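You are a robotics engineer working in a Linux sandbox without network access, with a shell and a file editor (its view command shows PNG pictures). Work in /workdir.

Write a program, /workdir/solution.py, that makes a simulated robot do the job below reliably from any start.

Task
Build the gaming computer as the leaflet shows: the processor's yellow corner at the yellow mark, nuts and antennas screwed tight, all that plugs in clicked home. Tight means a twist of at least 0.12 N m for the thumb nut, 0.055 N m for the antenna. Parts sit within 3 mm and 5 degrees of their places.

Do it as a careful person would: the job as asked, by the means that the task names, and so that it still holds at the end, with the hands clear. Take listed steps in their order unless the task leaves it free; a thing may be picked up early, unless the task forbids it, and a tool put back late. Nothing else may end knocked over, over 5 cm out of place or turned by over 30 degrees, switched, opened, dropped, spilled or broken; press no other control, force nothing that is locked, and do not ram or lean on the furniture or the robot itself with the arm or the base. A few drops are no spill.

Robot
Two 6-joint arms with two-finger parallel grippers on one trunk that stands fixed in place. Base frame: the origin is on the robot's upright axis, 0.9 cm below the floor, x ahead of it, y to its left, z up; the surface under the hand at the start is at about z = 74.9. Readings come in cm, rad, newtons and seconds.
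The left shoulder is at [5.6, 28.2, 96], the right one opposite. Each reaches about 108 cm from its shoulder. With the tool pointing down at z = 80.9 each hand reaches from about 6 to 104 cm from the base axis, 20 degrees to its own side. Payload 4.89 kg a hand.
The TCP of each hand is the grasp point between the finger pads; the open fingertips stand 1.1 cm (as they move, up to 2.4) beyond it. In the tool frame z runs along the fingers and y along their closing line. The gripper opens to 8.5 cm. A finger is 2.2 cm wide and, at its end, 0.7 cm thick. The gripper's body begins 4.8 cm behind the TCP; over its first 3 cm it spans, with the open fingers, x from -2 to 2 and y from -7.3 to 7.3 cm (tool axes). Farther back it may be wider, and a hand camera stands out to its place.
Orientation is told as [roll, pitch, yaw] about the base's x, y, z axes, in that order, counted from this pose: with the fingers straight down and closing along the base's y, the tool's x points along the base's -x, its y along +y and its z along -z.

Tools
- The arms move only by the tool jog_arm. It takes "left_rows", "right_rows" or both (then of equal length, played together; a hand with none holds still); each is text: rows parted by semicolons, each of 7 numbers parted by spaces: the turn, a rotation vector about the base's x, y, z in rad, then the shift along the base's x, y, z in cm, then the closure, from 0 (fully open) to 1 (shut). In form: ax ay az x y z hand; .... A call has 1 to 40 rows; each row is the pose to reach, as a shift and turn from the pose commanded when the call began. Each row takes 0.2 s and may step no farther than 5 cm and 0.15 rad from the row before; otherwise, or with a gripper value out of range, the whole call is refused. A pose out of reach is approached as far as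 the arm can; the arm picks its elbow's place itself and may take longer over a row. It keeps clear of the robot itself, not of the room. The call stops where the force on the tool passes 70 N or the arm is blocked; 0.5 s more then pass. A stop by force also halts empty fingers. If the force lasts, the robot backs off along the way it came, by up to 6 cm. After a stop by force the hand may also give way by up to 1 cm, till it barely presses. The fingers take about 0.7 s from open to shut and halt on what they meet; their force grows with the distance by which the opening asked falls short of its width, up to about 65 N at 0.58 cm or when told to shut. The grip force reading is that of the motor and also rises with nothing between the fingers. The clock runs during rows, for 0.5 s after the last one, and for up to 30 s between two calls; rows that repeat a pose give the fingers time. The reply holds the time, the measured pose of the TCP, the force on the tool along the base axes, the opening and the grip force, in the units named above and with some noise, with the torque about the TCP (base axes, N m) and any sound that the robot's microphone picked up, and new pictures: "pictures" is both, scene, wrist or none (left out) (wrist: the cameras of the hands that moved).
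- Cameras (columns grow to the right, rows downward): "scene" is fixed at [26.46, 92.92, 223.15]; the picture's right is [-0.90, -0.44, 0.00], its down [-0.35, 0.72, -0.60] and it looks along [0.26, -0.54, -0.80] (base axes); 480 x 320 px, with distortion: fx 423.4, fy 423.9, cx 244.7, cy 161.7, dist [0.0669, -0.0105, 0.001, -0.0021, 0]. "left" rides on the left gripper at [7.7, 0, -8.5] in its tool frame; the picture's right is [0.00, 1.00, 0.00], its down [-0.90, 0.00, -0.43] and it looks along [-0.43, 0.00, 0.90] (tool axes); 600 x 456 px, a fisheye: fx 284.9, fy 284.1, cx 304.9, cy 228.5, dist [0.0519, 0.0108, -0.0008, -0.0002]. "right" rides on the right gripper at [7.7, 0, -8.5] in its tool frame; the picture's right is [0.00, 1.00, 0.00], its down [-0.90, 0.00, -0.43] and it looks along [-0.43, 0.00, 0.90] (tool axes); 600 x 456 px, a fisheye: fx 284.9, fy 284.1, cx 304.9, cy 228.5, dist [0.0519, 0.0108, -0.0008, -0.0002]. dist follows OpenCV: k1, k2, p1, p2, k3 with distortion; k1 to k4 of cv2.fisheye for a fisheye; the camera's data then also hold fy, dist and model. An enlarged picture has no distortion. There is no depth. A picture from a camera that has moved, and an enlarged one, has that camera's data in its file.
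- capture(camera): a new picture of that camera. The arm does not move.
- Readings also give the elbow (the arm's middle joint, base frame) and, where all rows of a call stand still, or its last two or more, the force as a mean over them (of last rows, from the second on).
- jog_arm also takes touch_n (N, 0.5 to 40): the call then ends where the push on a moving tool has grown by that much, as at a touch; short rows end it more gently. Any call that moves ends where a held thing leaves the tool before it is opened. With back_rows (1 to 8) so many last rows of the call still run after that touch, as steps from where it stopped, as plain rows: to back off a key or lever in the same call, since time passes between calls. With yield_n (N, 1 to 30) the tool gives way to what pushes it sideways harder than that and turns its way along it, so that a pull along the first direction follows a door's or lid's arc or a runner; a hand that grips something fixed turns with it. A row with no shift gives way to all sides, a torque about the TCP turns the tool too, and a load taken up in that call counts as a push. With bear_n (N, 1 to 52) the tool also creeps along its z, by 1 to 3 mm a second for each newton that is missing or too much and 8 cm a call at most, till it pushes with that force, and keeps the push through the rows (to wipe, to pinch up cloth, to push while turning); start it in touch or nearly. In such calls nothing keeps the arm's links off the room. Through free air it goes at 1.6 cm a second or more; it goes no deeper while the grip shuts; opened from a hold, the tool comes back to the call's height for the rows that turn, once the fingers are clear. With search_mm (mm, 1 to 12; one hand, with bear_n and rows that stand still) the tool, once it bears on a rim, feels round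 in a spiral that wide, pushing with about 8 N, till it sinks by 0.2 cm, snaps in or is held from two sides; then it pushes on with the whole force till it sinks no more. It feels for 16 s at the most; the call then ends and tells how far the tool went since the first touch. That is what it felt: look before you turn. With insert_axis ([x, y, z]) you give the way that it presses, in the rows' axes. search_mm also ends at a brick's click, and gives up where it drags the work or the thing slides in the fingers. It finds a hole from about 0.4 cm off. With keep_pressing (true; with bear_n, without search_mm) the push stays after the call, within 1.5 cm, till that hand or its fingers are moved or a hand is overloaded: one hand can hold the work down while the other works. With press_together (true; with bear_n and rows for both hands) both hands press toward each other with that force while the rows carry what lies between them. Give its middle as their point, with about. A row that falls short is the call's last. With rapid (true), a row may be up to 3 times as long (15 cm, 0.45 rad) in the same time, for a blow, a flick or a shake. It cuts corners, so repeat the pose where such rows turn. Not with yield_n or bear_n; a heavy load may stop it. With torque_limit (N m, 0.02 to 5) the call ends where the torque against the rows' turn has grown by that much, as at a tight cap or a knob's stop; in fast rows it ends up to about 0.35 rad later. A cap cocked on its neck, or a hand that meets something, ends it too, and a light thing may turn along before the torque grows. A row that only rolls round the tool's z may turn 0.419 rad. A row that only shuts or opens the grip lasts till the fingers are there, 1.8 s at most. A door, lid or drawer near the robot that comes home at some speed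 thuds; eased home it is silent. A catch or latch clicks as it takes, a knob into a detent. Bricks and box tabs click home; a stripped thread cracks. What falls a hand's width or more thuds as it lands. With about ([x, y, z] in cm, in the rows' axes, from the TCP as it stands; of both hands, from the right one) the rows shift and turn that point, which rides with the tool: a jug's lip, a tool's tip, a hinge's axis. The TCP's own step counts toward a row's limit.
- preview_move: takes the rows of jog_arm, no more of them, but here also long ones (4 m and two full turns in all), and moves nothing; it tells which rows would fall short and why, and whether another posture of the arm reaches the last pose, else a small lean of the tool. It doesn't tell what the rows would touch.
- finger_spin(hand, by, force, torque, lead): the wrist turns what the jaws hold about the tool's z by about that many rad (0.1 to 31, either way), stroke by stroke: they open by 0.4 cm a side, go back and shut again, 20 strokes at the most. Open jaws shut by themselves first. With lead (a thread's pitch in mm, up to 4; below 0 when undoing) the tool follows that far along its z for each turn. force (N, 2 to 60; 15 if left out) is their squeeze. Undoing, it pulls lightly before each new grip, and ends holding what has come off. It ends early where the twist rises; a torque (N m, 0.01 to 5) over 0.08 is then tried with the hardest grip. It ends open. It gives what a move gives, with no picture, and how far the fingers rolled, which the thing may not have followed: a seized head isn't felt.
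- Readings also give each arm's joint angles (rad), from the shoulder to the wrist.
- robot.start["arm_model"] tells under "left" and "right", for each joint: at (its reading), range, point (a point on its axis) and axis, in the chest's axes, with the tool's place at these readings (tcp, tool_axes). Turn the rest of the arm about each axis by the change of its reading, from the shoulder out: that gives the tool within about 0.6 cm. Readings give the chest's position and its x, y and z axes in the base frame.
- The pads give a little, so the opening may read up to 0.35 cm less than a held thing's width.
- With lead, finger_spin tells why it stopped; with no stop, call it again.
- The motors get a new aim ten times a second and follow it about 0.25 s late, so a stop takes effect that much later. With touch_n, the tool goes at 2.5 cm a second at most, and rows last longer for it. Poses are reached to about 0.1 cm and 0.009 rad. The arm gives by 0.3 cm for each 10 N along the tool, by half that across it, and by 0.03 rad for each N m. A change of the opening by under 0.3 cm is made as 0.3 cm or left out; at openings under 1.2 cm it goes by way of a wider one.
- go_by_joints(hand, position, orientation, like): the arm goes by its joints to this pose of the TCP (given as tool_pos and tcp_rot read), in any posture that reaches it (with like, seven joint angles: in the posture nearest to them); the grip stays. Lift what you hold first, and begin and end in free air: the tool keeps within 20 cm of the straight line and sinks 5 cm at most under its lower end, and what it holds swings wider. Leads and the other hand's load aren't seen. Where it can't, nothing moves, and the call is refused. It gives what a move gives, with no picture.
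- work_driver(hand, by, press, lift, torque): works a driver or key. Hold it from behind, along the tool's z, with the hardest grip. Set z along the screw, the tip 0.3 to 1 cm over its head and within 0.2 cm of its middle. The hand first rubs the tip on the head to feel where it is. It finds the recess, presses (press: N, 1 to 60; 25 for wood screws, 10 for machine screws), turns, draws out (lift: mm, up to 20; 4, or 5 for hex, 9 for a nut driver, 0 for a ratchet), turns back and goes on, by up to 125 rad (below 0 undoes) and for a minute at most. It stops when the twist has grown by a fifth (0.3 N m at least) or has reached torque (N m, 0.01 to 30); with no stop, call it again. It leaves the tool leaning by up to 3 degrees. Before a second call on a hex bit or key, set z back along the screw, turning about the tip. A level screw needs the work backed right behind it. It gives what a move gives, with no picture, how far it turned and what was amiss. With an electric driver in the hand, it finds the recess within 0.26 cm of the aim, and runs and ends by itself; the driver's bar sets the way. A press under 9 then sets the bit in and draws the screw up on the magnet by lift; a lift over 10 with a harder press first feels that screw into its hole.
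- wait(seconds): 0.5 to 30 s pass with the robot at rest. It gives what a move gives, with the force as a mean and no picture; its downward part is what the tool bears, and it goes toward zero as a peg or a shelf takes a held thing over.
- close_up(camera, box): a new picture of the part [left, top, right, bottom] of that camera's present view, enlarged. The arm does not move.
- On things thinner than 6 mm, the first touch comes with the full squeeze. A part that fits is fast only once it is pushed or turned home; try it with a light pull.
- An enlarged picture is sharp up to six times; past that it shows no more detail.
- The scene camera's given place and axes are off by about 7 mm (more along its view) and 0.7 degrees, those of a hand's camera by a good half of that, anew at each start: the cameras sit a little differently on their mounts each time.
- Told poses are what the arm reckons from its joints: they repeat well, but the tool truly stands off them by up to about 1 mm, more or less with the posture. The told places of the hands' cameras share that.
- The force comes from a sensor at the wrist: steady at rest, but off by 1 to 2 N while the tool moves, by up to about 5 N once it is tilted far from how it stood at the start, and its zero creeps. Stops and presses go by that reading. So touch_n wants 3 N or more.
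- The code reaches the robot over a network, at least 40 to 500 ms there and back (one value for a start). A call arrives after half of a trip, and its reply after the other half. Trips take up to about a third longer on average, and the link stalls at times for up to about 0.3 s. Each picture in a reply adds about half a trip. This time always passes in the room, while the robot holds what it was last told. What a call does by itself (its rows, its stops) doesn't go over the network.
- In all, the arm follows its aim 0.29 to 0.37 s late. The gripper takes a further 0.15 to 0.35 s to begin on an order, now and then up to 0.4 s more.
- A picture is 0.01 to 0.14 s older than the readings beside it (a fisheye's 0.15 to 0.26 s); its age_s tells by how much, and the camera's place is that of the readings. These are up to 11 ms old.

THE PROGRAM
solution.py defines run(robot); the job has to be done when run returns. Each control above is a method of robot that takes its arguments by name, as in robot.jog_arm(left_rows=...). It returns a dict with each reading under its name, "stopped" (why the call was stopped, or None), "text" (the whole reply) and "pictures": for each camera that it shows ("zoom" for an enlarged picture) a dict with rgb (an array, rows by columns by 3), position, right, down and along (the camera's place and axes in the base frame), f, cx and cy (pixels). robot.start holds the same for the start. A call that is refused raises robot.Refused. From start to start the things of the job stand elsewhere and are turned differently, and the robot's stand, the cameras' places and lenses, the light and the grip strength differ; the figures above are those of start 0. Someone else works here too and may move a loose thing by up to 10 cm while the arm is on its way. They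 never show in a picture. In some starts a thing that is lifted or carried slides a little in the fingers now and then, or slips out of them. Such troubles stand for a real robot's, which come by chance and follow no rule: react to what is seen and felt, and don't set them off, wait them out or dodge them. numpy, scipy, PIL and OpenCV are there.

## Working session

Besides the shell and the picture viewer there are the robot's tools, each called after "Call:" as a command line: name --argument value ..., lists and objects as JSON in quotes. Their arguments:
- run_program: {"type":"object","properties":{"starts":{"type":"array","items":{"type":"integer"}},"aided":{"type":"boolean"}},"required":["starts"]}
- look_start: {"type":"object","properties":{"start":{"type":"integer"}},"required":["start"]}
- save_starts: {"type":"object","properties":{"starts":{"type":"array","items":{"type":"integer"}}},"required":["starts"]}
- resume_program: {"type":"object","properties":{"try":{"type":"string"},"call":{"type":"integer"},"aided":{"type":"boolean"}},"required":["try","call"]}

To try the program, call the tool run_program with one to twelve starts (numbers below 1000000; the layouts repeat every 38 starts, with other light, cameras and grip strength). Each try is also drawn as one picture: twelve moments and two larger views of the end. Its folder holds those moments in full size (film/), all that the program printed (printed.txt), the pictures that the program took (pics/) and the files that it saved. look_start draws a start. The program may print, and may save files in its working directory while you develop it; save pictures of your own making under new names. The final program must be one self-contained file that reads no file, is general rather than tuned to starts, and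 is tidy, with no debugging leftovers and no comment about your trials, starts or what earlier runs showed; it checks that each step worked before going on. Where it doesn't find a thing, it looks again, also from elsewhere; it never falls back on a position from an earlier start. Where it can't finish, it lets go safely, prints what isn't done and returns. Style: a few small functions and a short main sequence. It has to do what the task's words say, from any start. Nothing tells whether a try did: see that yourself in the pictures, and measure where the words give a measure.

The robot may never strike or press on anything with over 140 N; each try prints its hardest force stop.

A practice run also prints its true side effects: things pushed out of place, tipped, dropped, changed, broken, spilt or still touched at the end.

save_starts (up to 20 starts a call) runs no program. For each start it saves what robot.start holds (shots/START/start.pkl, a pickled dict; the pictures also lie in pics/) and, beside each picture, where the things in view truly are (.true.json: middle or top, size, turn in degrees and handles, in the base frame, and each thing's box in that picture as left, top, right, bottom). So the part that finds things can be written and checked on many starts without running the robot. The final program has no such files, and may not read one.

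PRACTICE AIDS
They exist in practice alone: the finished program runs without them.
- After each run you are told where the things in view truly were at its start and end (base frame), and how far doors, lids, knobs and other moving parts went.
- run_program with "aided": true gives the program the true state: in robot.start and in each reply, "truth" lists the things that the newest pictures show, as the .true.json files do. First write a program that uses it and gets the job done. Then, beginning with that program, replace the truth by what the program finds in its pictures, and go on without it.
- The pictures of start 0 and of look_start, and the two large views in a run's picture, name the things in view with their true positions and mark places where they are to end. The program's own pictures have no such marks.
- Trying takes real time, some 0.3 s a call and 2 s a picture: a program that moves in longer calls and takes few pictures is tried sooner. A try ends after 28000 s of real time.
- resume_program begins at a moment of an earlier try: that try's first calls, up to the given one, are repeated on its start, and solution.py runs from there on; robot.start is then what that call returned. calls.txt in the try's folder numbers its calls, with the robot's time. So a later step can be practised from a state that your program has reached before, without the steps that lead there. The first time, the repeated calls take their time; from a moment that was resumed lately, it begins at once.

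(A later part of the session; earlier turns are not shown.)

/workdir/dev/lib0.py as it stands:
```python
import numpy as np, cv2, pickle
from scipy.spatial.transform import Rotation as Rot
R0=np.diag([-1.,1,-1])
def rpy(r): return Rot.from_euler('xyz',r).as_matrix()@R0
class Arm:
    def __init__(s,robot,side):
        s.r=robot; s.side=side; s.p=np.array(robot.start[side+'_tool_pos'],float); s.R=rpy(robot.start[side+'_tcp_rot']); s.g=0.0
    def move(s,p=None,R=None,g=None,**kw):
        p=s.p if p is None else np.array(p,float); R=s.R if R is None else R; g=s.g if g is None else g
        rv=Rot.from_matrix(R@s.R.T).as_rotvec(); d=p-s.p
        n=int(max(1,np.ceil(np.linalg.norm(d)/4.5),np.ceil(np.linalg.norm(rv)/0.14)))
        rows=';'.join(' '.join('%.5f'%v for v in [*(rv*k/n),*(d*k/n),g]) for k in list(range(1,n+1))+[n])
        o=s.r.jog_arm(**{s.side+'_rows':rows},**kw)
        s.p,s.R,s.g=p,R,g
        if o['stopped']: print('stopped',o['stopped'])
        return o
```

View /workdir/runs/003_start0/pics/003_zoom.png

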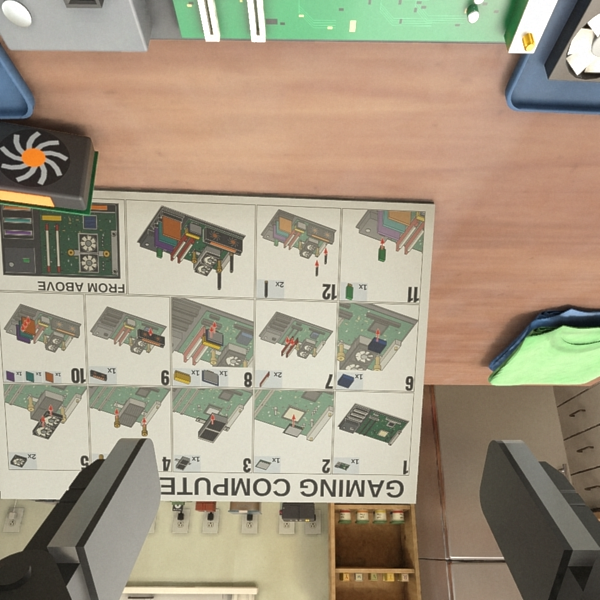

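View /workdir/runs/003_start0/pics/009_zoom.png

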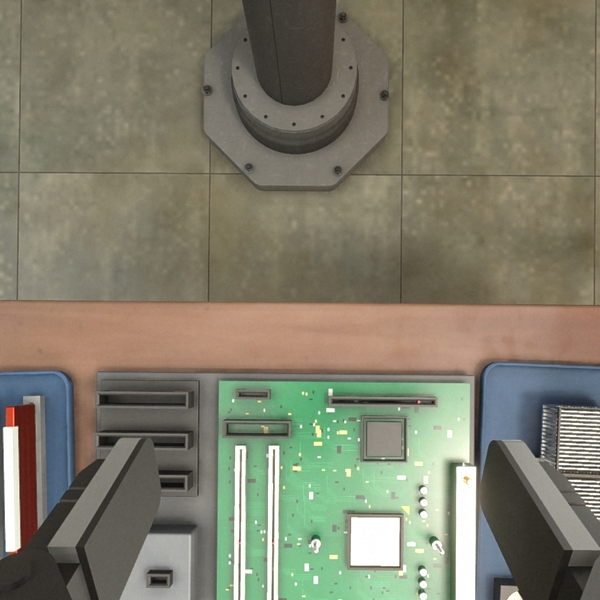

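View /workdir/runs/003_start0/film.png

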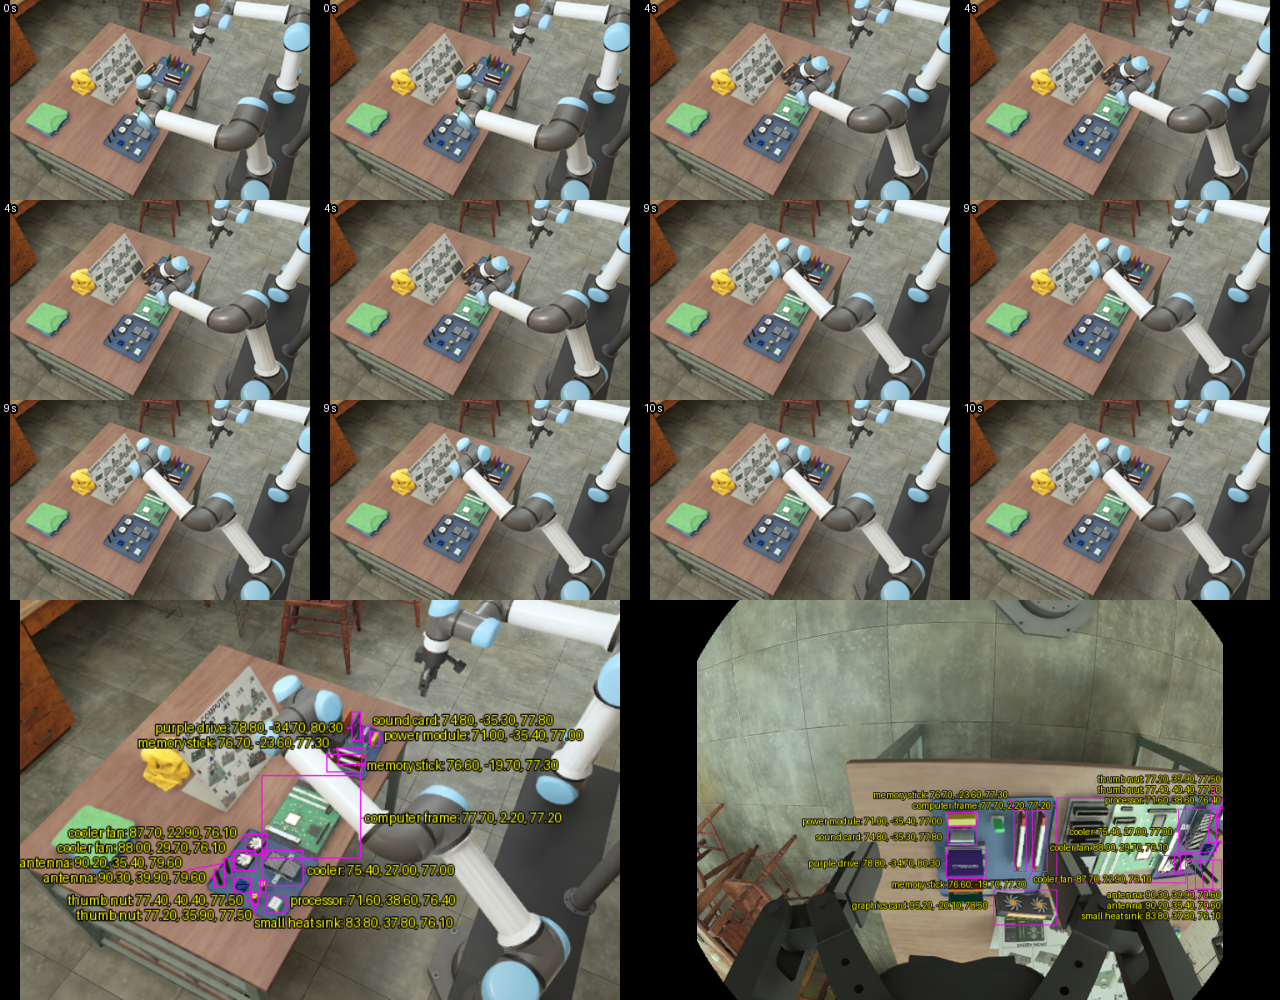

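```bash
cd /workdir; cat >> dev/lib0.py <<'E'
CAM=np.array([7.7,0,-8.5])
def look(arm,campos,pitch=0.447,yaw=0,**kw):
    R=rpy([0,pitch,yaw]); return arm.move(np.array(campos)-R@CAM,R,**kw)
def zoom(robot,side,box,name):
    z=robot.close_up(camera=side,box=[int(b) for b in box])['pictures']['zoom']
    pickle.dump(z,open(name+'.pkl','wb')); return z
E
cat dev/lib0.py > solution.py; cat >> solution.py <<'E'
def run(robot):
    L=Arm(robot,'left'); Rr=Arm(robot,'right')
    o=Rr.move([55,-35,110])
    o=look(L,[76,-4,108],-0.62,pictures='wrist')
    k=0
    for y in (160,235,310)[:3]:
        for x in (160,235,310,385):
            zoom(robot,'left',[x-5,y-45,x+85,y+45],'leaf%d'%k); k+=1
    look(L,[72,2.2,102],0.30,pictures='wrist')
    k=0
    for y in (130,230):
        for x in (140,245,350):
            zoom(robot,'left',[x-5,y-5,x+115,y+115],'fr%d'%k); k+=1
    look(L,[75,32,102],0.30,pictures='wrist')
    k=0
    for y in (130,230):
        for x in (190,300):
            zoom(robot,'left',[x-5,y-15,x+125,y+115],'lt%d'%k); k+=1
    look(Rr,[75,-28,104],0.30,pictures='wrist')
    k=0
    for y in (130,240):
        for x in (190,300):
            zoom(robot,'right',[x-5,y-15,x+125,y+115],'rt%d'%k); k+=1
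E
cat > dev/stitch.py <<'E'
import sys,pickle,numpy as np,cv2,glob
def stitch(fs,F,rot=False):
    Z=[pickle.load(open(f,'rb')) for f in fs]
    x0=min(-z['cx']/z['f'] for z in Z);x1=max((z['rgb'].shape[1]-z['cx'])/z['f'] for z in Z)
    y0=min(-z['cy']/z['f'] for z in Z);y1=max((z['rgb'].shape[0]-z['cy'])/z['f'] for z in Z)
    W,H=int((x1-x0)*F),int((y1-y0)*F); out=np.zeros((H,W,3),np.uint8)
    for z in Z:
        s=F/z['f'];M=np.array([[s,0,-z['cx']*s-x0*F],[0,s,-z['cy']*s-y0*F]])
        w=cv2.warpAffine(z['rgb'],M,(W,H),flags=cv2.INTER_CUBIC); m=cv2.warpAffine(np.ones(z['rgb'].shape[:2],np.uint8),M,(W,H),flags=0)
        m=cv2.erode(m,np.ones((5,5)))>0; out[m]=w[m]
    return out[::-1,::-1] if rot else out
if __name__=='__main__':
    o=stitch(sorted(glob.glob(sys.argv[1])),float(sys.argv[2]),len(sys.argv)>4); print(o.shape); cv2.imwrite(sys.argv[3],o[...,::-1])
E
```

```text
(no output)
```

Call:
run_program --starts '[0]'

```text
start 0: the program ran to its end; ended at 24 s after 31 calls; force stops 0; side effects: none; picture: runs/004_start0/film.png
truly, at the start (base frame, cm): computer frame middle [77.7, 2.2, 77.2], turned -90.0 degrees; processor middle [71.6, 38.6, 76.4], turned -93.0 degrees; cooler middle [75.4, 27.0, 77.0], turned -92.0 degrees; thumb nut middle [77.4, 40.4, 77.5], turned -93.0 degrees; cooler fan middle [88.0, 29.7, 76.1], turned -92.0 degrees; antenna middle [90.3, 39.9, 79.6], turned -93.0 degrees; thumb nut middle [77.2, 35.9, 77.5], turned -93.0 degrees; cooler fan middle [87.7, 22.9, 76.1], turned -92.0 degrees; antenna middle [90.2, 35.4, 79.6], turned -93.0 degrees; small heat sink middle [83.8, 37.8, 76.1], turned -93.0 degrees; memory stick middle [76.6, -19.7, 77.3], turned -88.0 degrees; memory stick middle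 [76.7, -23.6, 77.3], turned -88.0 degrees; power module middle [71.0, -35.4, 77.0], turned -88.0 degrees; sound card middle [74.8, -35.3, 77.8], turned -88.0 degrees; graphics card middle [95.2, -20.1, 78.5], turned -104.0 degrees; purple drive middle [78.8, -34.7, 80.3], turned -88.0 degrees
truly, at the end (base frame, cm): computer frame middle [77.7, 2.2, 77.2], turned -90.0 degrees; processor middle [71.6, 38.6, 76.4], turned -93.0 degrees; cooler middle [75.4, 27.0, 77.0], turned -92.0 degrees; thumb nut middle [77.4, 40.4, 77.5], turned -93.0 degrees; cooler fan middle [88.0, 29.7, 76.1], turned -92.0 degrees; antenna middle [90.3, 39.9, 79.6], turned -93.0 degrees; thumb nut middle [77.2, 35.9, 77.5], turned -93.0 degrees; cooler fan middle [87.7, 22.9, 76.1], turned -92.0 degrees; antenna middle [90.2, 35.4, 79.6], turned -93.0 degrees; small heat sink middle [83.8, 37.8, 76.1], turned -93.0 degrees; memory stick middle [76.6, -19.7, 77.3], turned -88.0 degrees; memory stick middle [76.7, -23.6, 77.3], turned -88.0 degrees; power module middle [71.0, -35.4, 77.0], turned -88.0 degrees; sound card middle [74.8, -35.3, 77.8], turned -88.0 degrees; graphics card middle [95.2, -20.1, 78.5], turned -104.0 degrees; purple drive middle [78.8, -34.7, 80.3], turned -88.0 degrees
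```

```bash
cd /workdir; ls runs/004_start0; D=$(dirname $(find runs/004_start0 -name leaf0.pkl)); python3 dev/stitch.py "$D/leaf*.pkl" 1600 dev/leaf.png r; python3 dev/stitch.py "$D/fr*.pkl" 1200 dev/fr.png;python3 dev/stitch.py "$D/lt*.pkl" 1200 dev/lt.png;python3 dev/stitch.py "$D/rt*.pkl" 1200 dev/rt.png
```

```text
calls.txt
film
film.png
fr0.pkl
fr1.pkl
fr2.pkl
fr3.pkl
fr4.pkl
fr5.pkl
leaf0.pkl
leaf1.pkl
leaf10.pkl
leaf11.pkl
leaf2.pkl
leaf3.pkl
leaf4.pkl
leaf5.pkl
leaf6.pkl
leaf7.pkl
leaf8.pkl
leaf9.pkl
lt0.pkl
lt1.pkl
lt2.pkl
lt3.pkl
pics
printed.txt
rt0.pkl
rt1.pkl
rt2.pkl
rt3.pkl
solution.py
(1615, 2062, 3)
(1116, 1619, 3)
(1075, 1120, 3)
(1126, 1133, 3)
```

View /workdir/dev/leaf.png

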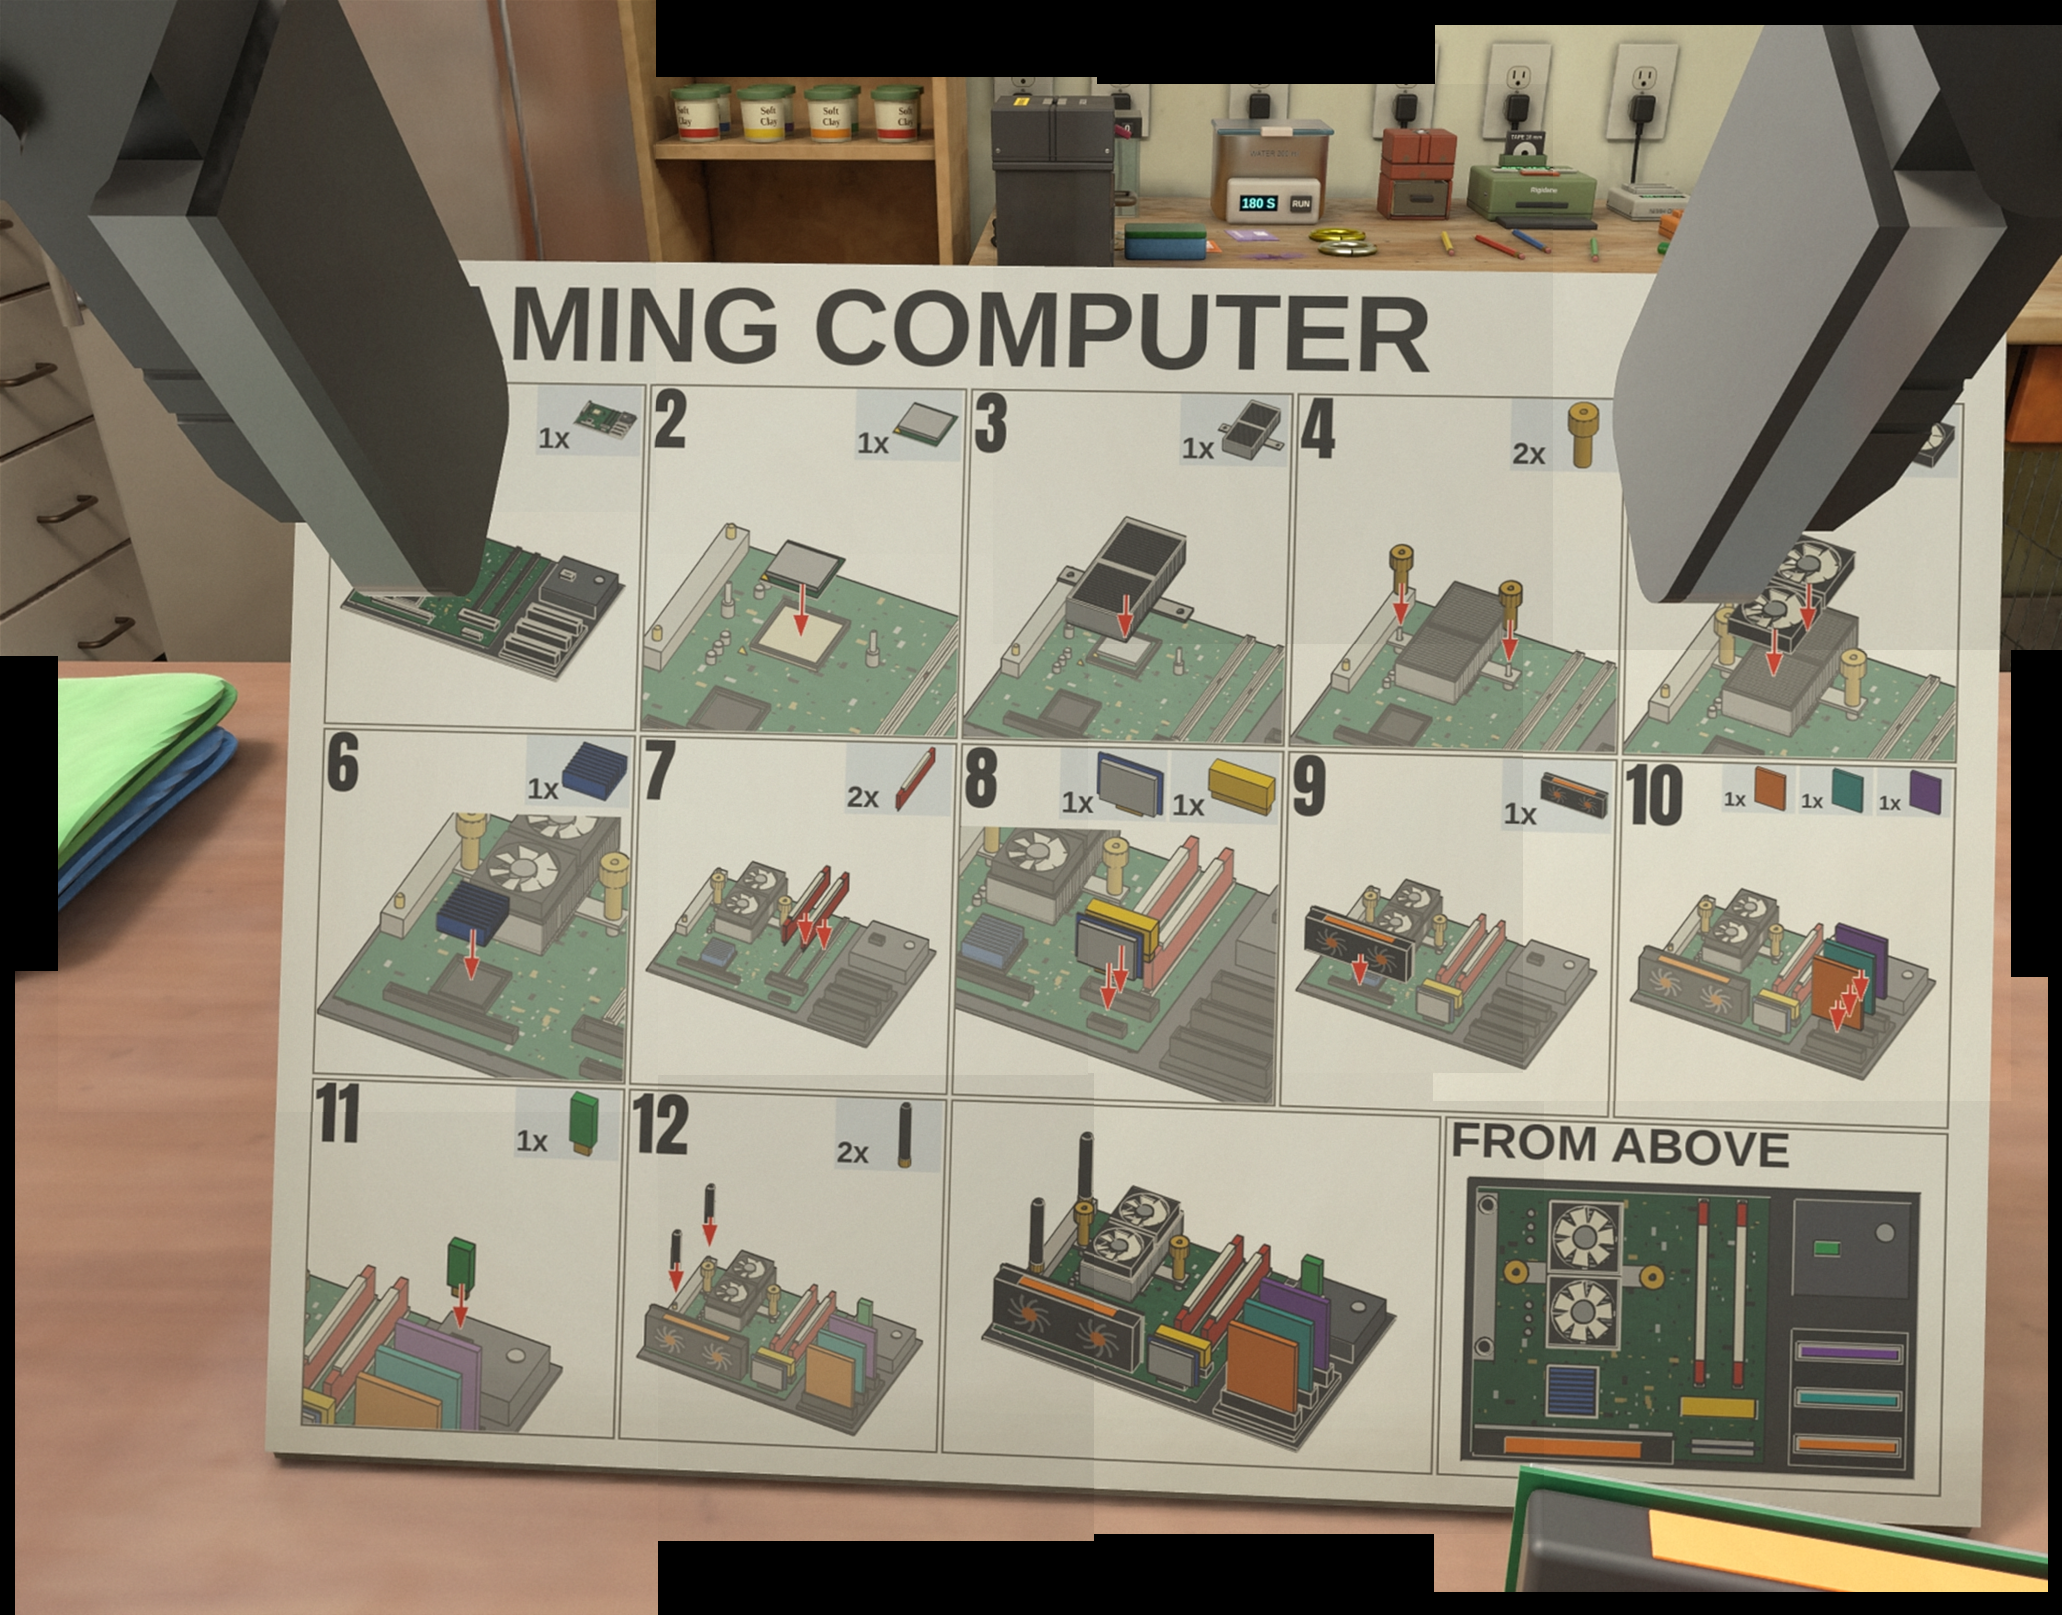

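View /workdir/dev/fr.png

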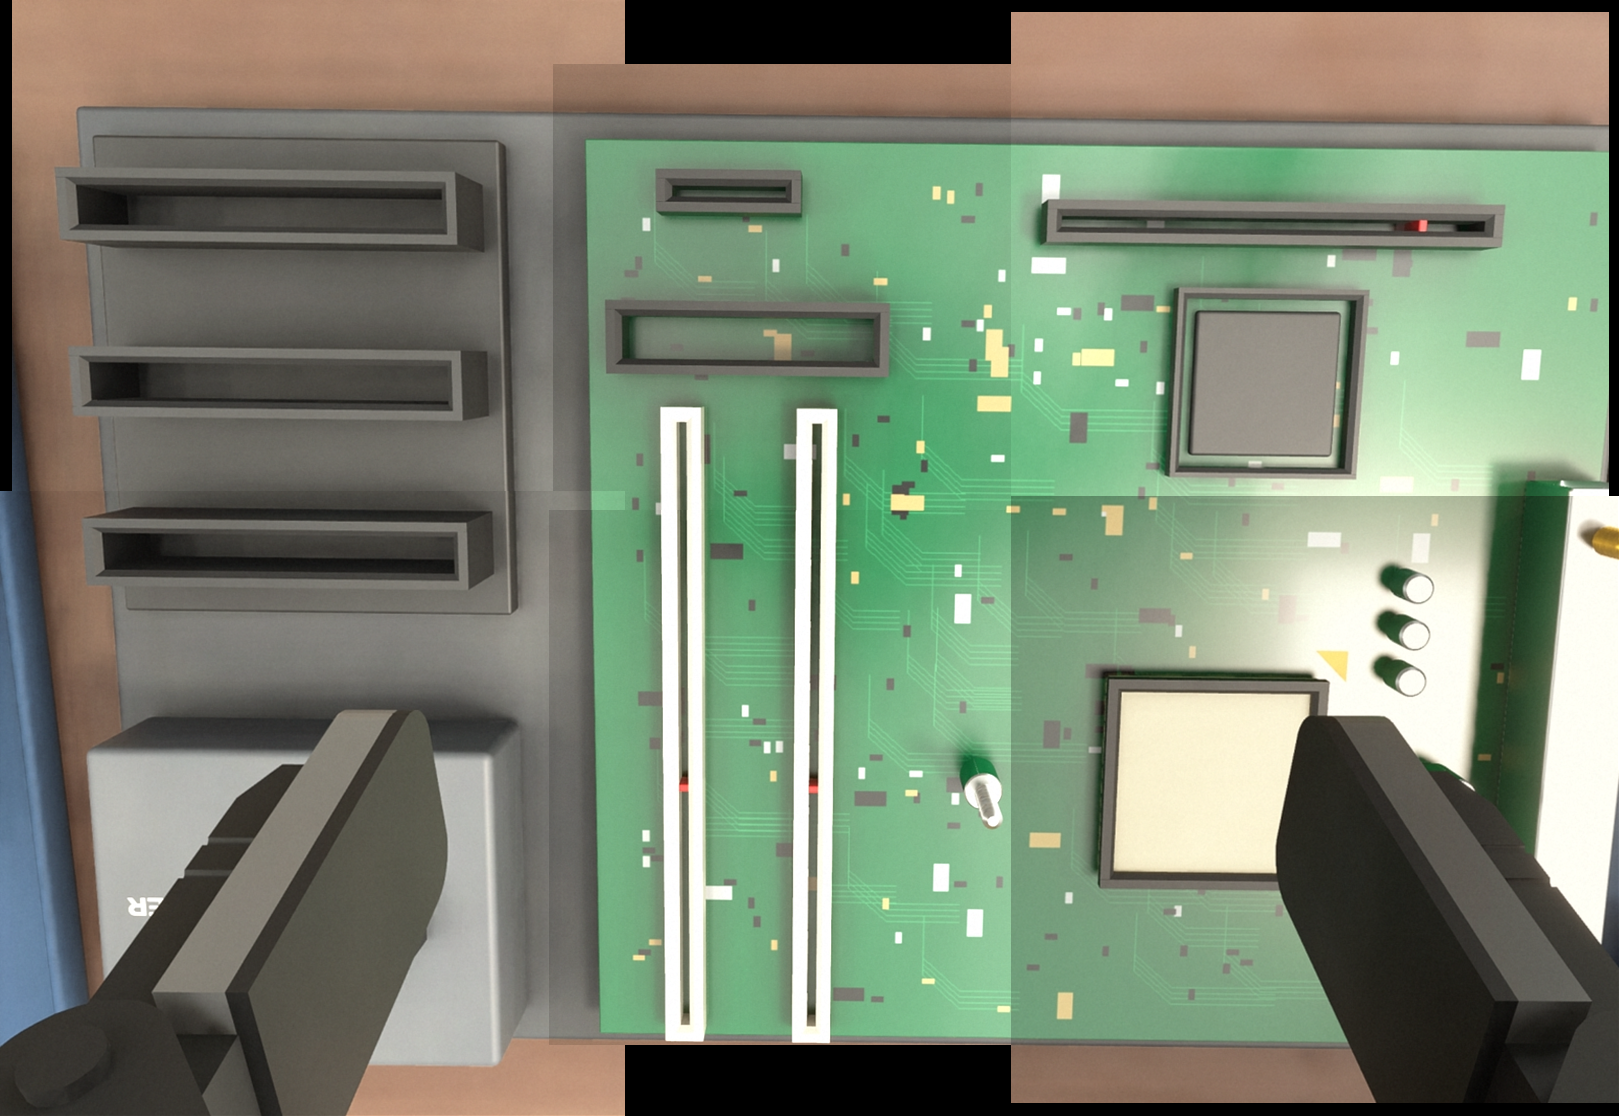

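View /workdir/dev/lt.png

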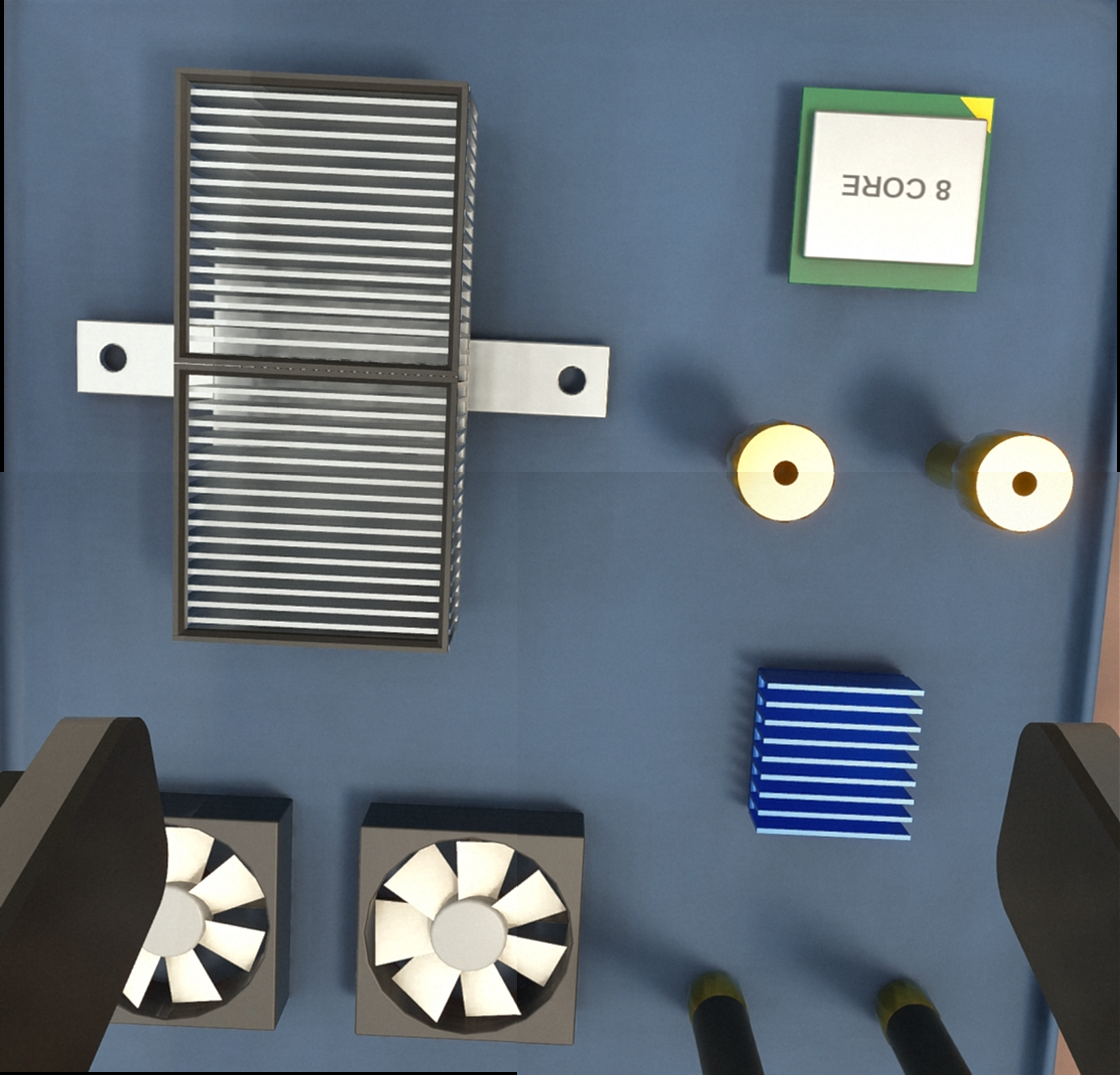

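View /workdir/dev/rt.png

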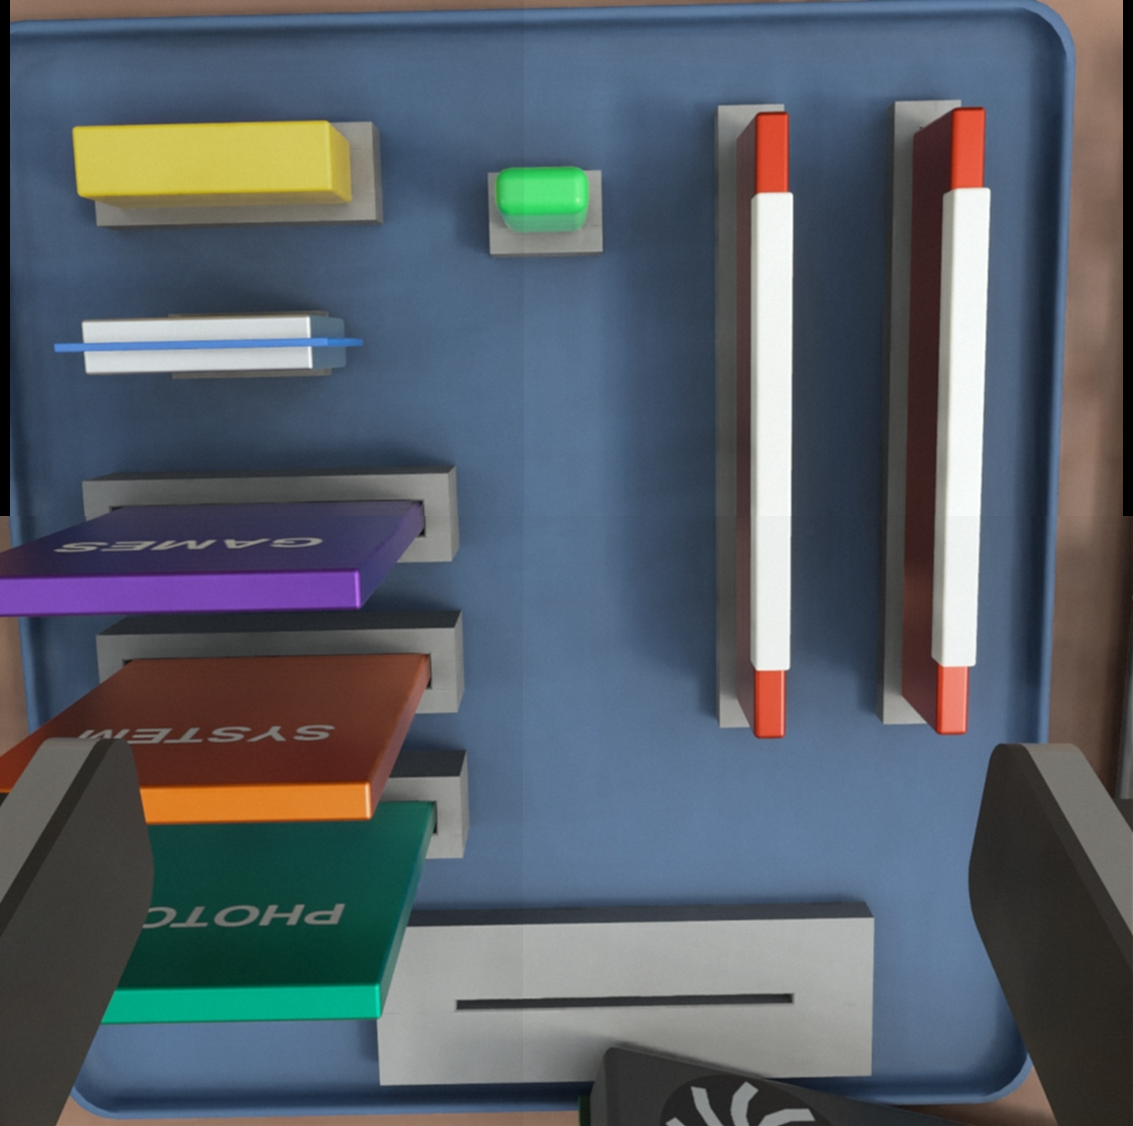

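Call:
save_starts --starts '[8,9,10,11,12,13,14,15,16,17,18,19,20,21,22,23,24,25,38,39]'

```text
shots/8: start.pkl, pics/000_scene.true.json, pics/000_right.true.json, pics/000_left.true.json
shots/9: start.pkl, pics/000_scene.true.json, pics/000_right.true.json, pics/000_left.true.json
shots/10: start.pkl, pics/000_scene.true.json, pics/000_right.true.json, pics/000_left.true.json
shots/11: start.pkl, pics/000_scene.true.json, pics/000_right.true.json, pics/000_left.true.json
shots/12: start.pkl, pics/000_scene.true.json, pics/000_right.true.json, pics/000_left.true.json
shots/13: start.pkl, pics/000_scene.true.json, pics/000_right.true.json, pics/000_left.true.json
shots/14: start.pkl, pics/000_scene.true.json, pics/000_right.true.json, pics/000_left.true.json
shots/15: start.pkl, pics/000_scene.true.json, pics/000_right.true.json, pics/000_left.true.json
shots/16: start.pkl, pics/000_scene.true.json, pics/000_right.true.json, pics/000_left.true.json
shots/17: start.pkl, pics/000_scene.true.json, pics/000_right.true.json, pics/000_left.true.json
shots/18: start.pkl, pics/000_scene.true.json, pics/000_right.true.json, pics/000_left.true.json
shots/19: start.pkl, pics/000_scene.true.json, pics/000_right.true.json, pics/000_left.true.json
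shots/20: start.pkl, pics/000_scene.true.json, pics/000_right.true.json, pics/000_left.true.json
shots/21: start.pkl, pics/000_scene.true.json, pics/000_right.true.json, pics/000_left.true.json
shots/22: start.pkl, pics/000_scene.true.json, pics/000_right.true.json, pics/000_left.true.json
shots/23: start.pkl, pics/000_scene.true.json, pics/000_right.true.json, pics/000_left.true.json
shots/24: start.pkl, pics/000_scene.true.json, pics/000_right.true.json, pics/000_left.true.json
shots/25: start.pkl, pics/000_scene.true.json, pics/000_right.true.json, pics/000_left.true.json
shots/38: start.pkl, pics/000_scene.true.json, pics/000_right.true.json, pics/000_left.true.json
shots/39: start.pkl, pics/000_scene.true.json, pics/000_right.true.json, pics/000_left.true.json
```

```bash
cd /workdir; cat > dev/tab2.py <<'E'
import json,sys,glob,numpy as np
def things(s):
    seen={}
    for c in ('scene','left','right'):
        for x in json.load(open(f'shots/{s}/pics/000_{c}.true.json'))['things']:
            seen[(x['name'],tuple(x['centre']))]=x
    return list(seen.values())
if __name__=='__main__':
  for s in sys.argv[1:]:
    T=things(s); g=lambda n:[x for x in T if n in x['name']]
    f=g('frame')[0]; gc=g('graphics'); c=[x for x in T if x['name']=='cooler']; m=g('memory'); p=g('processor')
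    print(s,'F',f['centre'],f['yaw'],f['size'][0],'|G',[(x['centre'],x['yaw'],x['tilt']) for x in gc],'|C',[(x['centre'][:2],x['yaw']) for x in c],'P',[x['yaw'] for x in p],'|M',[(x['centre'][:2],x['yaw']) for x in m][:1],[x['name'] for x in g('drive')],[(x['name'],x['tilt']) for x in T if x['tilt'] and 'graph' not in x['name']],len(T))
E
python3 dev/tab2.py $(seq 0 25) 38 39
```

```text
0 F [77.7, 2.2, 77.2] -90.0 32.8 |G [([95.2, -20.1, 78.5], -104.0, 7)] |C [([75.4, 27.0], -92.0)] P [-93.0] |M [([76.6, -19.7], -88.0)] ['purple drive'] [] 16
1 F [84.4, 2.6, 76.6] -77.0 32.3 |G [([101.8, -25.6, 76.7], -82.0, 84)] |C [([76.8, 28.7], -81.0)] P [-81.0] |M [([84.3, -21.0], -82.0)] ['purple drive'] [] 16
2 F [78.0, -15.2, 75.8] 63.0 30.5 |G [([87.1, -47.6, 77.3], -98.0, 0)] |C [([77.1, 12.6], -96.0)] P [-96.0] |M [([75.5, -39.3], -98.0)] ['purple drive'] [] 16
3 F [78.2, 1.3, 75.8] 6.0 32.4 |G [([96.4, -30.9, 74.6], 94.0, 90)] |C [([75.5, 27.5], -92.0)] P [-92.0] |M [([74.8, -24.0], -91.0)] ['purple drive'] [] 16
4 F [80.8, 4.0, 75.6] 5.0 31.4 |G [([107.9, -30.7, 74.5], 80.0, 90)] |C [([74.5, 29.8], -86.0)] P [-86.0] |M [([86.1, -17.8], -90.0)] ['purple drive'] [] 16
5 F [81.8, 3.2, 75.3] 177.0 32.8 |G [([93.8, -22.6, 76.9], -89.0, 0)] |C [([75.5, 34.7], -93.0)] P [-93.0] |M [([80.0, -15.8], -89.0)] ['purple drive'] [] 16
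6 F [87.7, 15.9, 75.6] -155.0 31.0 |G [([106.8, -7.6, 75.2], -77.0, 75)] |C [([78.3, 40.5], -80.0)] P [-80.0] |M [([88.4, -10.3], -74.0)] ['purple drive'] [] 16
7 F [74.7, 20.0, 75.5] 134.0 33.0 |G [([101.7, -12.1, 74.3], -83.0, 90)] |C [([67.0, 48.6], -86.0)] P [-86.0] |M [([77.2, -2.8], -80.0)] ['purple drive'] [] 16
8 F [76.7, -1.7, 76.5] -152.0 31.6 |G [([92.4, -37.3, 75.4], 84.0, 90)] |C [([76.0, 26.1], -103.0)] P [-103.0] |M [([71.7, -26.8], -96.0)] ['purple drive'] [] 16
9 F [82.9, -2.4, 76.1] -3.0 32.2 |G [([97.8, -29.7, 77.4], -110.0, 6)] |C [([77.1, 27.1], -92.0)] P [-92.0] |M [([79.0, -19.3], -88.0)] ['purple drive'] [] 16
10 F [77.0, 5.5, 77.4] -74.0 33.9 |G [([105.9, -23.1, 76.2], 98.0, 90)] |C [([68.2, 32.7], -79.0)] P [-79.0] |M [([79.4, -17.8], -78.0)] ['purple drive'] [] 16
11 F [78.0, -3.3, 75.8] 3.0 31.6 |G [([96.6, -29.4, 74.7], 95.0, 90)] |C [([70.9, 29.7], -91.0)] P [-91.0] |M [([74.3, -21.2], -89.0)] ['purple drive'] [] 16
12 F [83.0, 5.9, 77.0] 23.0 34.6 |G [([106.6, -19.7, 76.6], 16.0, 91)] |C [([71.4, 33.9], -85.0)] P [-85.0] |M [([82.2, -14.8], -80.0)] ['purple drive'] [] 16
13 F [83.2, -11.9, 76.9] -82.0 32.8 |G [([100.5, -45.3, 75.8], -98.0, 90)] |C [([76.1, 18.8], -97.0)] P [-97.0] |M [([74.6, -34.9], -89.0)] ['purple drive'] [] 16
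14 F [78.6, 25.3, 75.6] 0.0 30.6 |G [([101.4, -0.4, 74.6], 106.0, 90)] |C [([68.5, 51.2], -82.0)] P [-82.0] |M [([81.3, -1.4], -77.0)] ['purple drive'] [] 16
15 F [82.6, 4.1, 75.4] -84.0 31.2 |G [([102.2, -24.6, 74.3], 96.0, 90)] |C [([74.9, 30.8], -80.0)] P [-80.0] |M [([80.2, -18.6], -84.0)] ['purple drive'] [] 16
16 F [82.1, 1.7, 76.8] -88.0 34.1 |G [([95.4, -36.5, 75.6], -100.0, 90)] |C [([72.7, 28.8], -88.0)] P [-88.0] |M [([75.7, -23.9], -102.0)] ['purple drive'] [] 16
17 F [81.6, 6.9, 75.4] -158.0 31.0 |G [([108.5, -27.9, 74.4], 84.0, 90)] |C [([70.7, 30.3], -77.0)] P [-77.0] |M [([83.5, -21.2], -73.0)] ['purple drive'] [] 16
18 F [84.1, 1.2, 76.1] -141.0 33.9 |G [([96.9, -30.0, 77.7], -88.0, 0)] |C [([79.9, 28.1], -88.0)] P [-88.0] |M [([82.5, -23.2], -88.0)] ['purple drive'] [] 16
19 F [82.1, 9.8, 76.4] 24.0 30.8 |G [([104.7, -20.0, 75.3], 87.0, 90)] |C [([73.5, 35.7], -87.0)] P [-87.0] |M [([81.8, -11.7], -82.0)] ['purple drive'] [] 16
20 F [77.6, -4.2, 77.0] 17.0 31.2 |G [([94.7, -35.0, 75.9], -110.0, 90)] |C [([70.8, 29.3], -87.0)] P [-87.0] |M [([74.5, -23.5], -97.0)] ['purple drive'] [] 16
21 F [89.0, -7.7, 76.7] 71.0 30.5 |G [([97.2, -37.9, 75.7], 96.0, 90)] |C [([83.0, 21.2], -101.0)] P [-101.0] |M [([75.3, -30.6], -98.0)] ['purple drive'] [] 16
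22 F [76.6, 8.9, 77.0] -70.0 31.7 |G [([104.8, -11.7, 75.9], -49.0, 90)] |C [([70.0, 35.0], -76.0)] P [-76.0] |M [([81.2, -15.7], -64.0)] ['purple drive'] [] 16
23 F [78.5, 2.5, 77.2] 90.0 31.8 |G [([103.0, -17.9, 76.1], 113.0, 90)] |C [([71.7, 31.0], -87.0)] P [-87.0] |M [([82.2, -20.1], -79.0)] ['purple drive'] [] 16
24 F [81.2, -8.6, 75.5] 76.0 33.3 |G [([88.5, -49.3, 75.0], -102.0, 76)] |C [([80.8, 19.8], -105.0)] P [-105.0] |M [([72.0, -29.1], -102.0)] ['purple drive'] [] 16
25 F [82.0, -16.1, 76.3] 77.0 34.6 |G [([86.6, -53.9, 77.6], -85.0, 6)] |C [([80.0, 13.2], -102.0)] P [-102.0] |M [([70.1, -35.4], -102.0)] ['purple drive'] [] 16
38 F [77.7, 2.2, 77.2] -90.0 32.8 |G [([95.2, -20.1, 78.5], -104.0, 7)] |C [([75.4, 27.0], -92.0)] P [-93.0] |M [([76.6, -19.7], -88.0)] ['purple drive'] [] 16
39 F [84.4, 2.6, 76.6] -77.0 32.3 |G [([102.0, -25.6, 76.7], -82.0, 84)] |C [([76.7, 28.7], -81.0)] P [-81.0] |M [([84.4, -21.0], -82.0)] ['purple drive'] [] 16
```

```bash
cd /workdir; cat > dev/a1.py <<'E'
import sys,pickle,numpy as np
sys.path.insert(0,'dev')
from lib0 import *
from tab2 import things
np.set_printoptions(precision=3,suppress=True,linewidth=200)
for s in (0,1,2,3,38):
    st=pickle.load(open(f'shots/{s}/start.pkl','rb'))
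    for side in('left','right'):
        m=st['arm_model'][side]
        R=rpy(st[side+'_tcp_rot']);p=st['pictures'][side]
        P=np.array(m['point']);
        print(s,side,R.T@(p['position']-st[side+'_tool_pos']),R.T@p['along'],R.T@p['right'],p['f'],p['cx'],p['cy'],P[0],st['chest position'])
rel={}
for s in range(26):
    T=things(s); g=lambda n:[x for x in T if x['name']==n]
    k=g('computer frame')[0]['size'][0]/33
    for names,a,b in ((('cooler','processor','thumb nut','cooler fan','antenna','small heat sink'),'cooler','cooler'),(('memory stick','power module','sound card','purple drive'),'power module','power module')):
        o=np.array(g(a)[0]['centre']); y=np.radians(g(a)[0]['yaw'])
        Rm=Rot.from_euler('z',y).as_matrix()
        for n in names:
            L=sorted([(Rm.T@(np.array(x['centre'])-o)/k).tolist() for x in g(n)])
            for i,l in enumerate(L): rel.setdefault((n,i),[]).append(l+[g(n)[0]['size'][j]/k for j in range(3)])
for k,v in rel.items(): print(k,np.mean(v,0),np.std(v,0)[:3])
E
python3 dev/a1.py
```

```text
0 left [ 7.803  0.006 -8.376] [-0.431  0.     0.902] [-0.001  1.    -0.001] 284.9 304.9 228.5 [ 6. 42.  0.] [-0.01, -0.01, 95.99]
0 right [ 7.61 -0.07 -8.36] [-0.431  0.001  0.902] [ 0.     1.    -0.001] 284.9 304.9 228.5 [  6. -42.   0.] [-0.01, -0.01, 95.99]
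1 left [ 7.77 -0.01 -8.38] [-0.432 -0.002  0.902] [-0.001  1.     0.001] 284.9 304.9 228.5 [ 6. 42.  0.] [0.01, -0.0, 96.02]
1 right [ 7.61 -0.1  -8.37] [-0.433 -0.001  0.902] [-0.     1.     0.001] 284.9 304.9 228.5 [  6. -42.   0.] [0.01, -0.0, 96.02]
2 left [ 7.817  0.003 -8.364] [-0.431 -0.     0.902] [-0.002  1.    -0.   ] 284.9 304.9 228.5 [ 6. 42.  0.] [0.03, -0.0, 96.0]
2 right [ 7.583 -0.1   -8.395] [-0.43  -0.     0.903] [-0.001  1.    -0.   ] 284.9 304.9 228.5 [  6. -42.   0.] [0.03, -0.0, 96.0]
3 left [ 7.78  -0.006 -8.38 ] [-0.431  0.001  0.902] [ 0.001  1.    -0.001] 284.9 304.9 228.5 [ 6. 42.  0.] [0.01, -0.01, 96.01]
3 right [ 7.63 -0.08 -8.38] [-0.431  0.     0.902] [-0.001  1.    -0.001] 284.9 304.9 228.5 [  6. -42.   0.] [0.01, -0.01, 96.01]
38 left [ 7.77  0.01 -8.38] [-0.43  -0.002  0.903] [0.001 1.    0.002] 284.9 304.9 228.5 [ 6. 42.  0.] [-0.01, -0.0, 95.99]
38 right [ 7.61 -0.08 -8.4 ] [-0.43  -0.002  0.903] [0.001 1.    0.003] 284.9 304.9 228.5 [  6. -42.   0.] [-0.01, -0.0, 95.99]
('cooler', 0) [ 0.     0.     0.    11.603 10.996  3.494] [0. 0. 0.]
('processor', 0) [-11.497  -4.289  -0.706   3.999   3.999   0.513] [0.062 0.072 0.044]
('thumb nut', 0) [-13.495   1.498   0.453   1.915   1.915   4.401] [0.039 0.079 0.047]
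('thumb nut', 1) [-8.988  1.497  0.453  1.915  1.915  4.401] [0.037 0.065 0.047]
('cooler fan', 0) [-3.272 12.501 -1.009  5.     5.     1.497] [0.075 0.046 0.051]
('cooler fan', 1) [ 3.516 12.503 -1.009  5.     5.     1.497] [0.075 0.04  0.051]
('antenna', 0) [-13.489  14.514   2.596   1.371   1.371   8.699] [0.076 0.08  0.042]
('antenna', 1) [-8.991 14.498  2.596  1.371  1.371  8.699] [0.079 0.066 0.042]
('small heat sink', 0) [-11.276   8.011  -1.009   3.404   3.404   1.497] [0.059 0.072 0.051]
('memory stick', 0) [-15.694   5.993   0.252   0.737  13.301   3.9  ] [0.053 0.092 0.049]
('memory stick', 1) [-11.694   6.003   0.252   0.737  13.301   3.9  ] [0.045 0.068 0.049]
('power module', 0) [0.    0.    0.    5.311 1.391 3.404] [0. 0. 0.]
('sound card', 0) [0.015 3.784 0.796 5.413 1.099 5.   ] [0.04  0.048 0.045]
('purple drive', 0) [-0.5    7.801  3.239  6.997  0.706  9.995] [0.06  0.044 0.055]
```

```bash
cd /workdir; cat > dev/a2.py <<'E'
import sys,pickle,numpy as np,cv2
sys.path.insert(0,'dev')
from tab2 import things
def proj(p,X):
    d=X-p['position']; x,y,z=d@p['right'],d@p['down'],d@p['along']
    if p.get('model')=='fisheye':
        r=np.hypot(x,y)+1e-9; t=np.arctan2(r,z); k=p['dist']; td=t*(1+k[0]*t**2+k[1]*t**4+k[2]*t**6+k[3]*t**8)
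        return p['cx']+p['f']*td*x/r,p['cy']+p['fy']*td*y/r
    x,y=x/z,y/z; k=p['dist']; r2=x*x+y*y; s=1+k[0]*r2+k[1]*r2*r2
    return p['cx']+p['f']*(x*s+2*k[2]*x*y+k[3]*(r2+2*x*x)),p['cy']+p['fy']*(y*s+k[2]*(r2+2*y*y)+2*k[3]*x*y)
S=3.2
tiles=[]
for s in map(int,sys.argv[1:]):
    st=pickle.load(open(f'shots/{s}/start.pkl','rb')); T=things(s); z=[x for x in T if 'frame' in x['name']][0]['foot_top_z'][0]
    xs=np.arange(130,50,-1/S); ys=np.arange(72,-72,-1/S)
    X=np.stack([*np.meshgrid(xs,ys,indexing='ij'),np.full((len(xs),len(ys)),z+0.3)],-1)
    u,v=proj(st['pictures']['scene'],X); im=cv2.remap(st['pictures']['scene']['rgb'],u.astype('f'),v.astype('f'),1)
    for sg in(1,-1): cv2.circle(im,(int((72-42*sg)*S),int((130-6)*S)),int(92*S),(255,0,0),1)
    cv2.putText(im,str(s),(5,20),0,0.7,(255,255,0),2); tiles.append(im)
while len(tiles)%4: tiles.append(tiles[0]*0)
cv2.imwrite('dev/m.png',np.vstack([np.hstack(tiles[i:i+4]) for i in range(0,len(tiles),4)])[...,::-1])
E
python3 dev/a2.py 1 2 3 4 5 6 7 8 9 10 11 12 13 14 15 16 17 18 19 20 21 22 24 25
```

```text
(no output)
```

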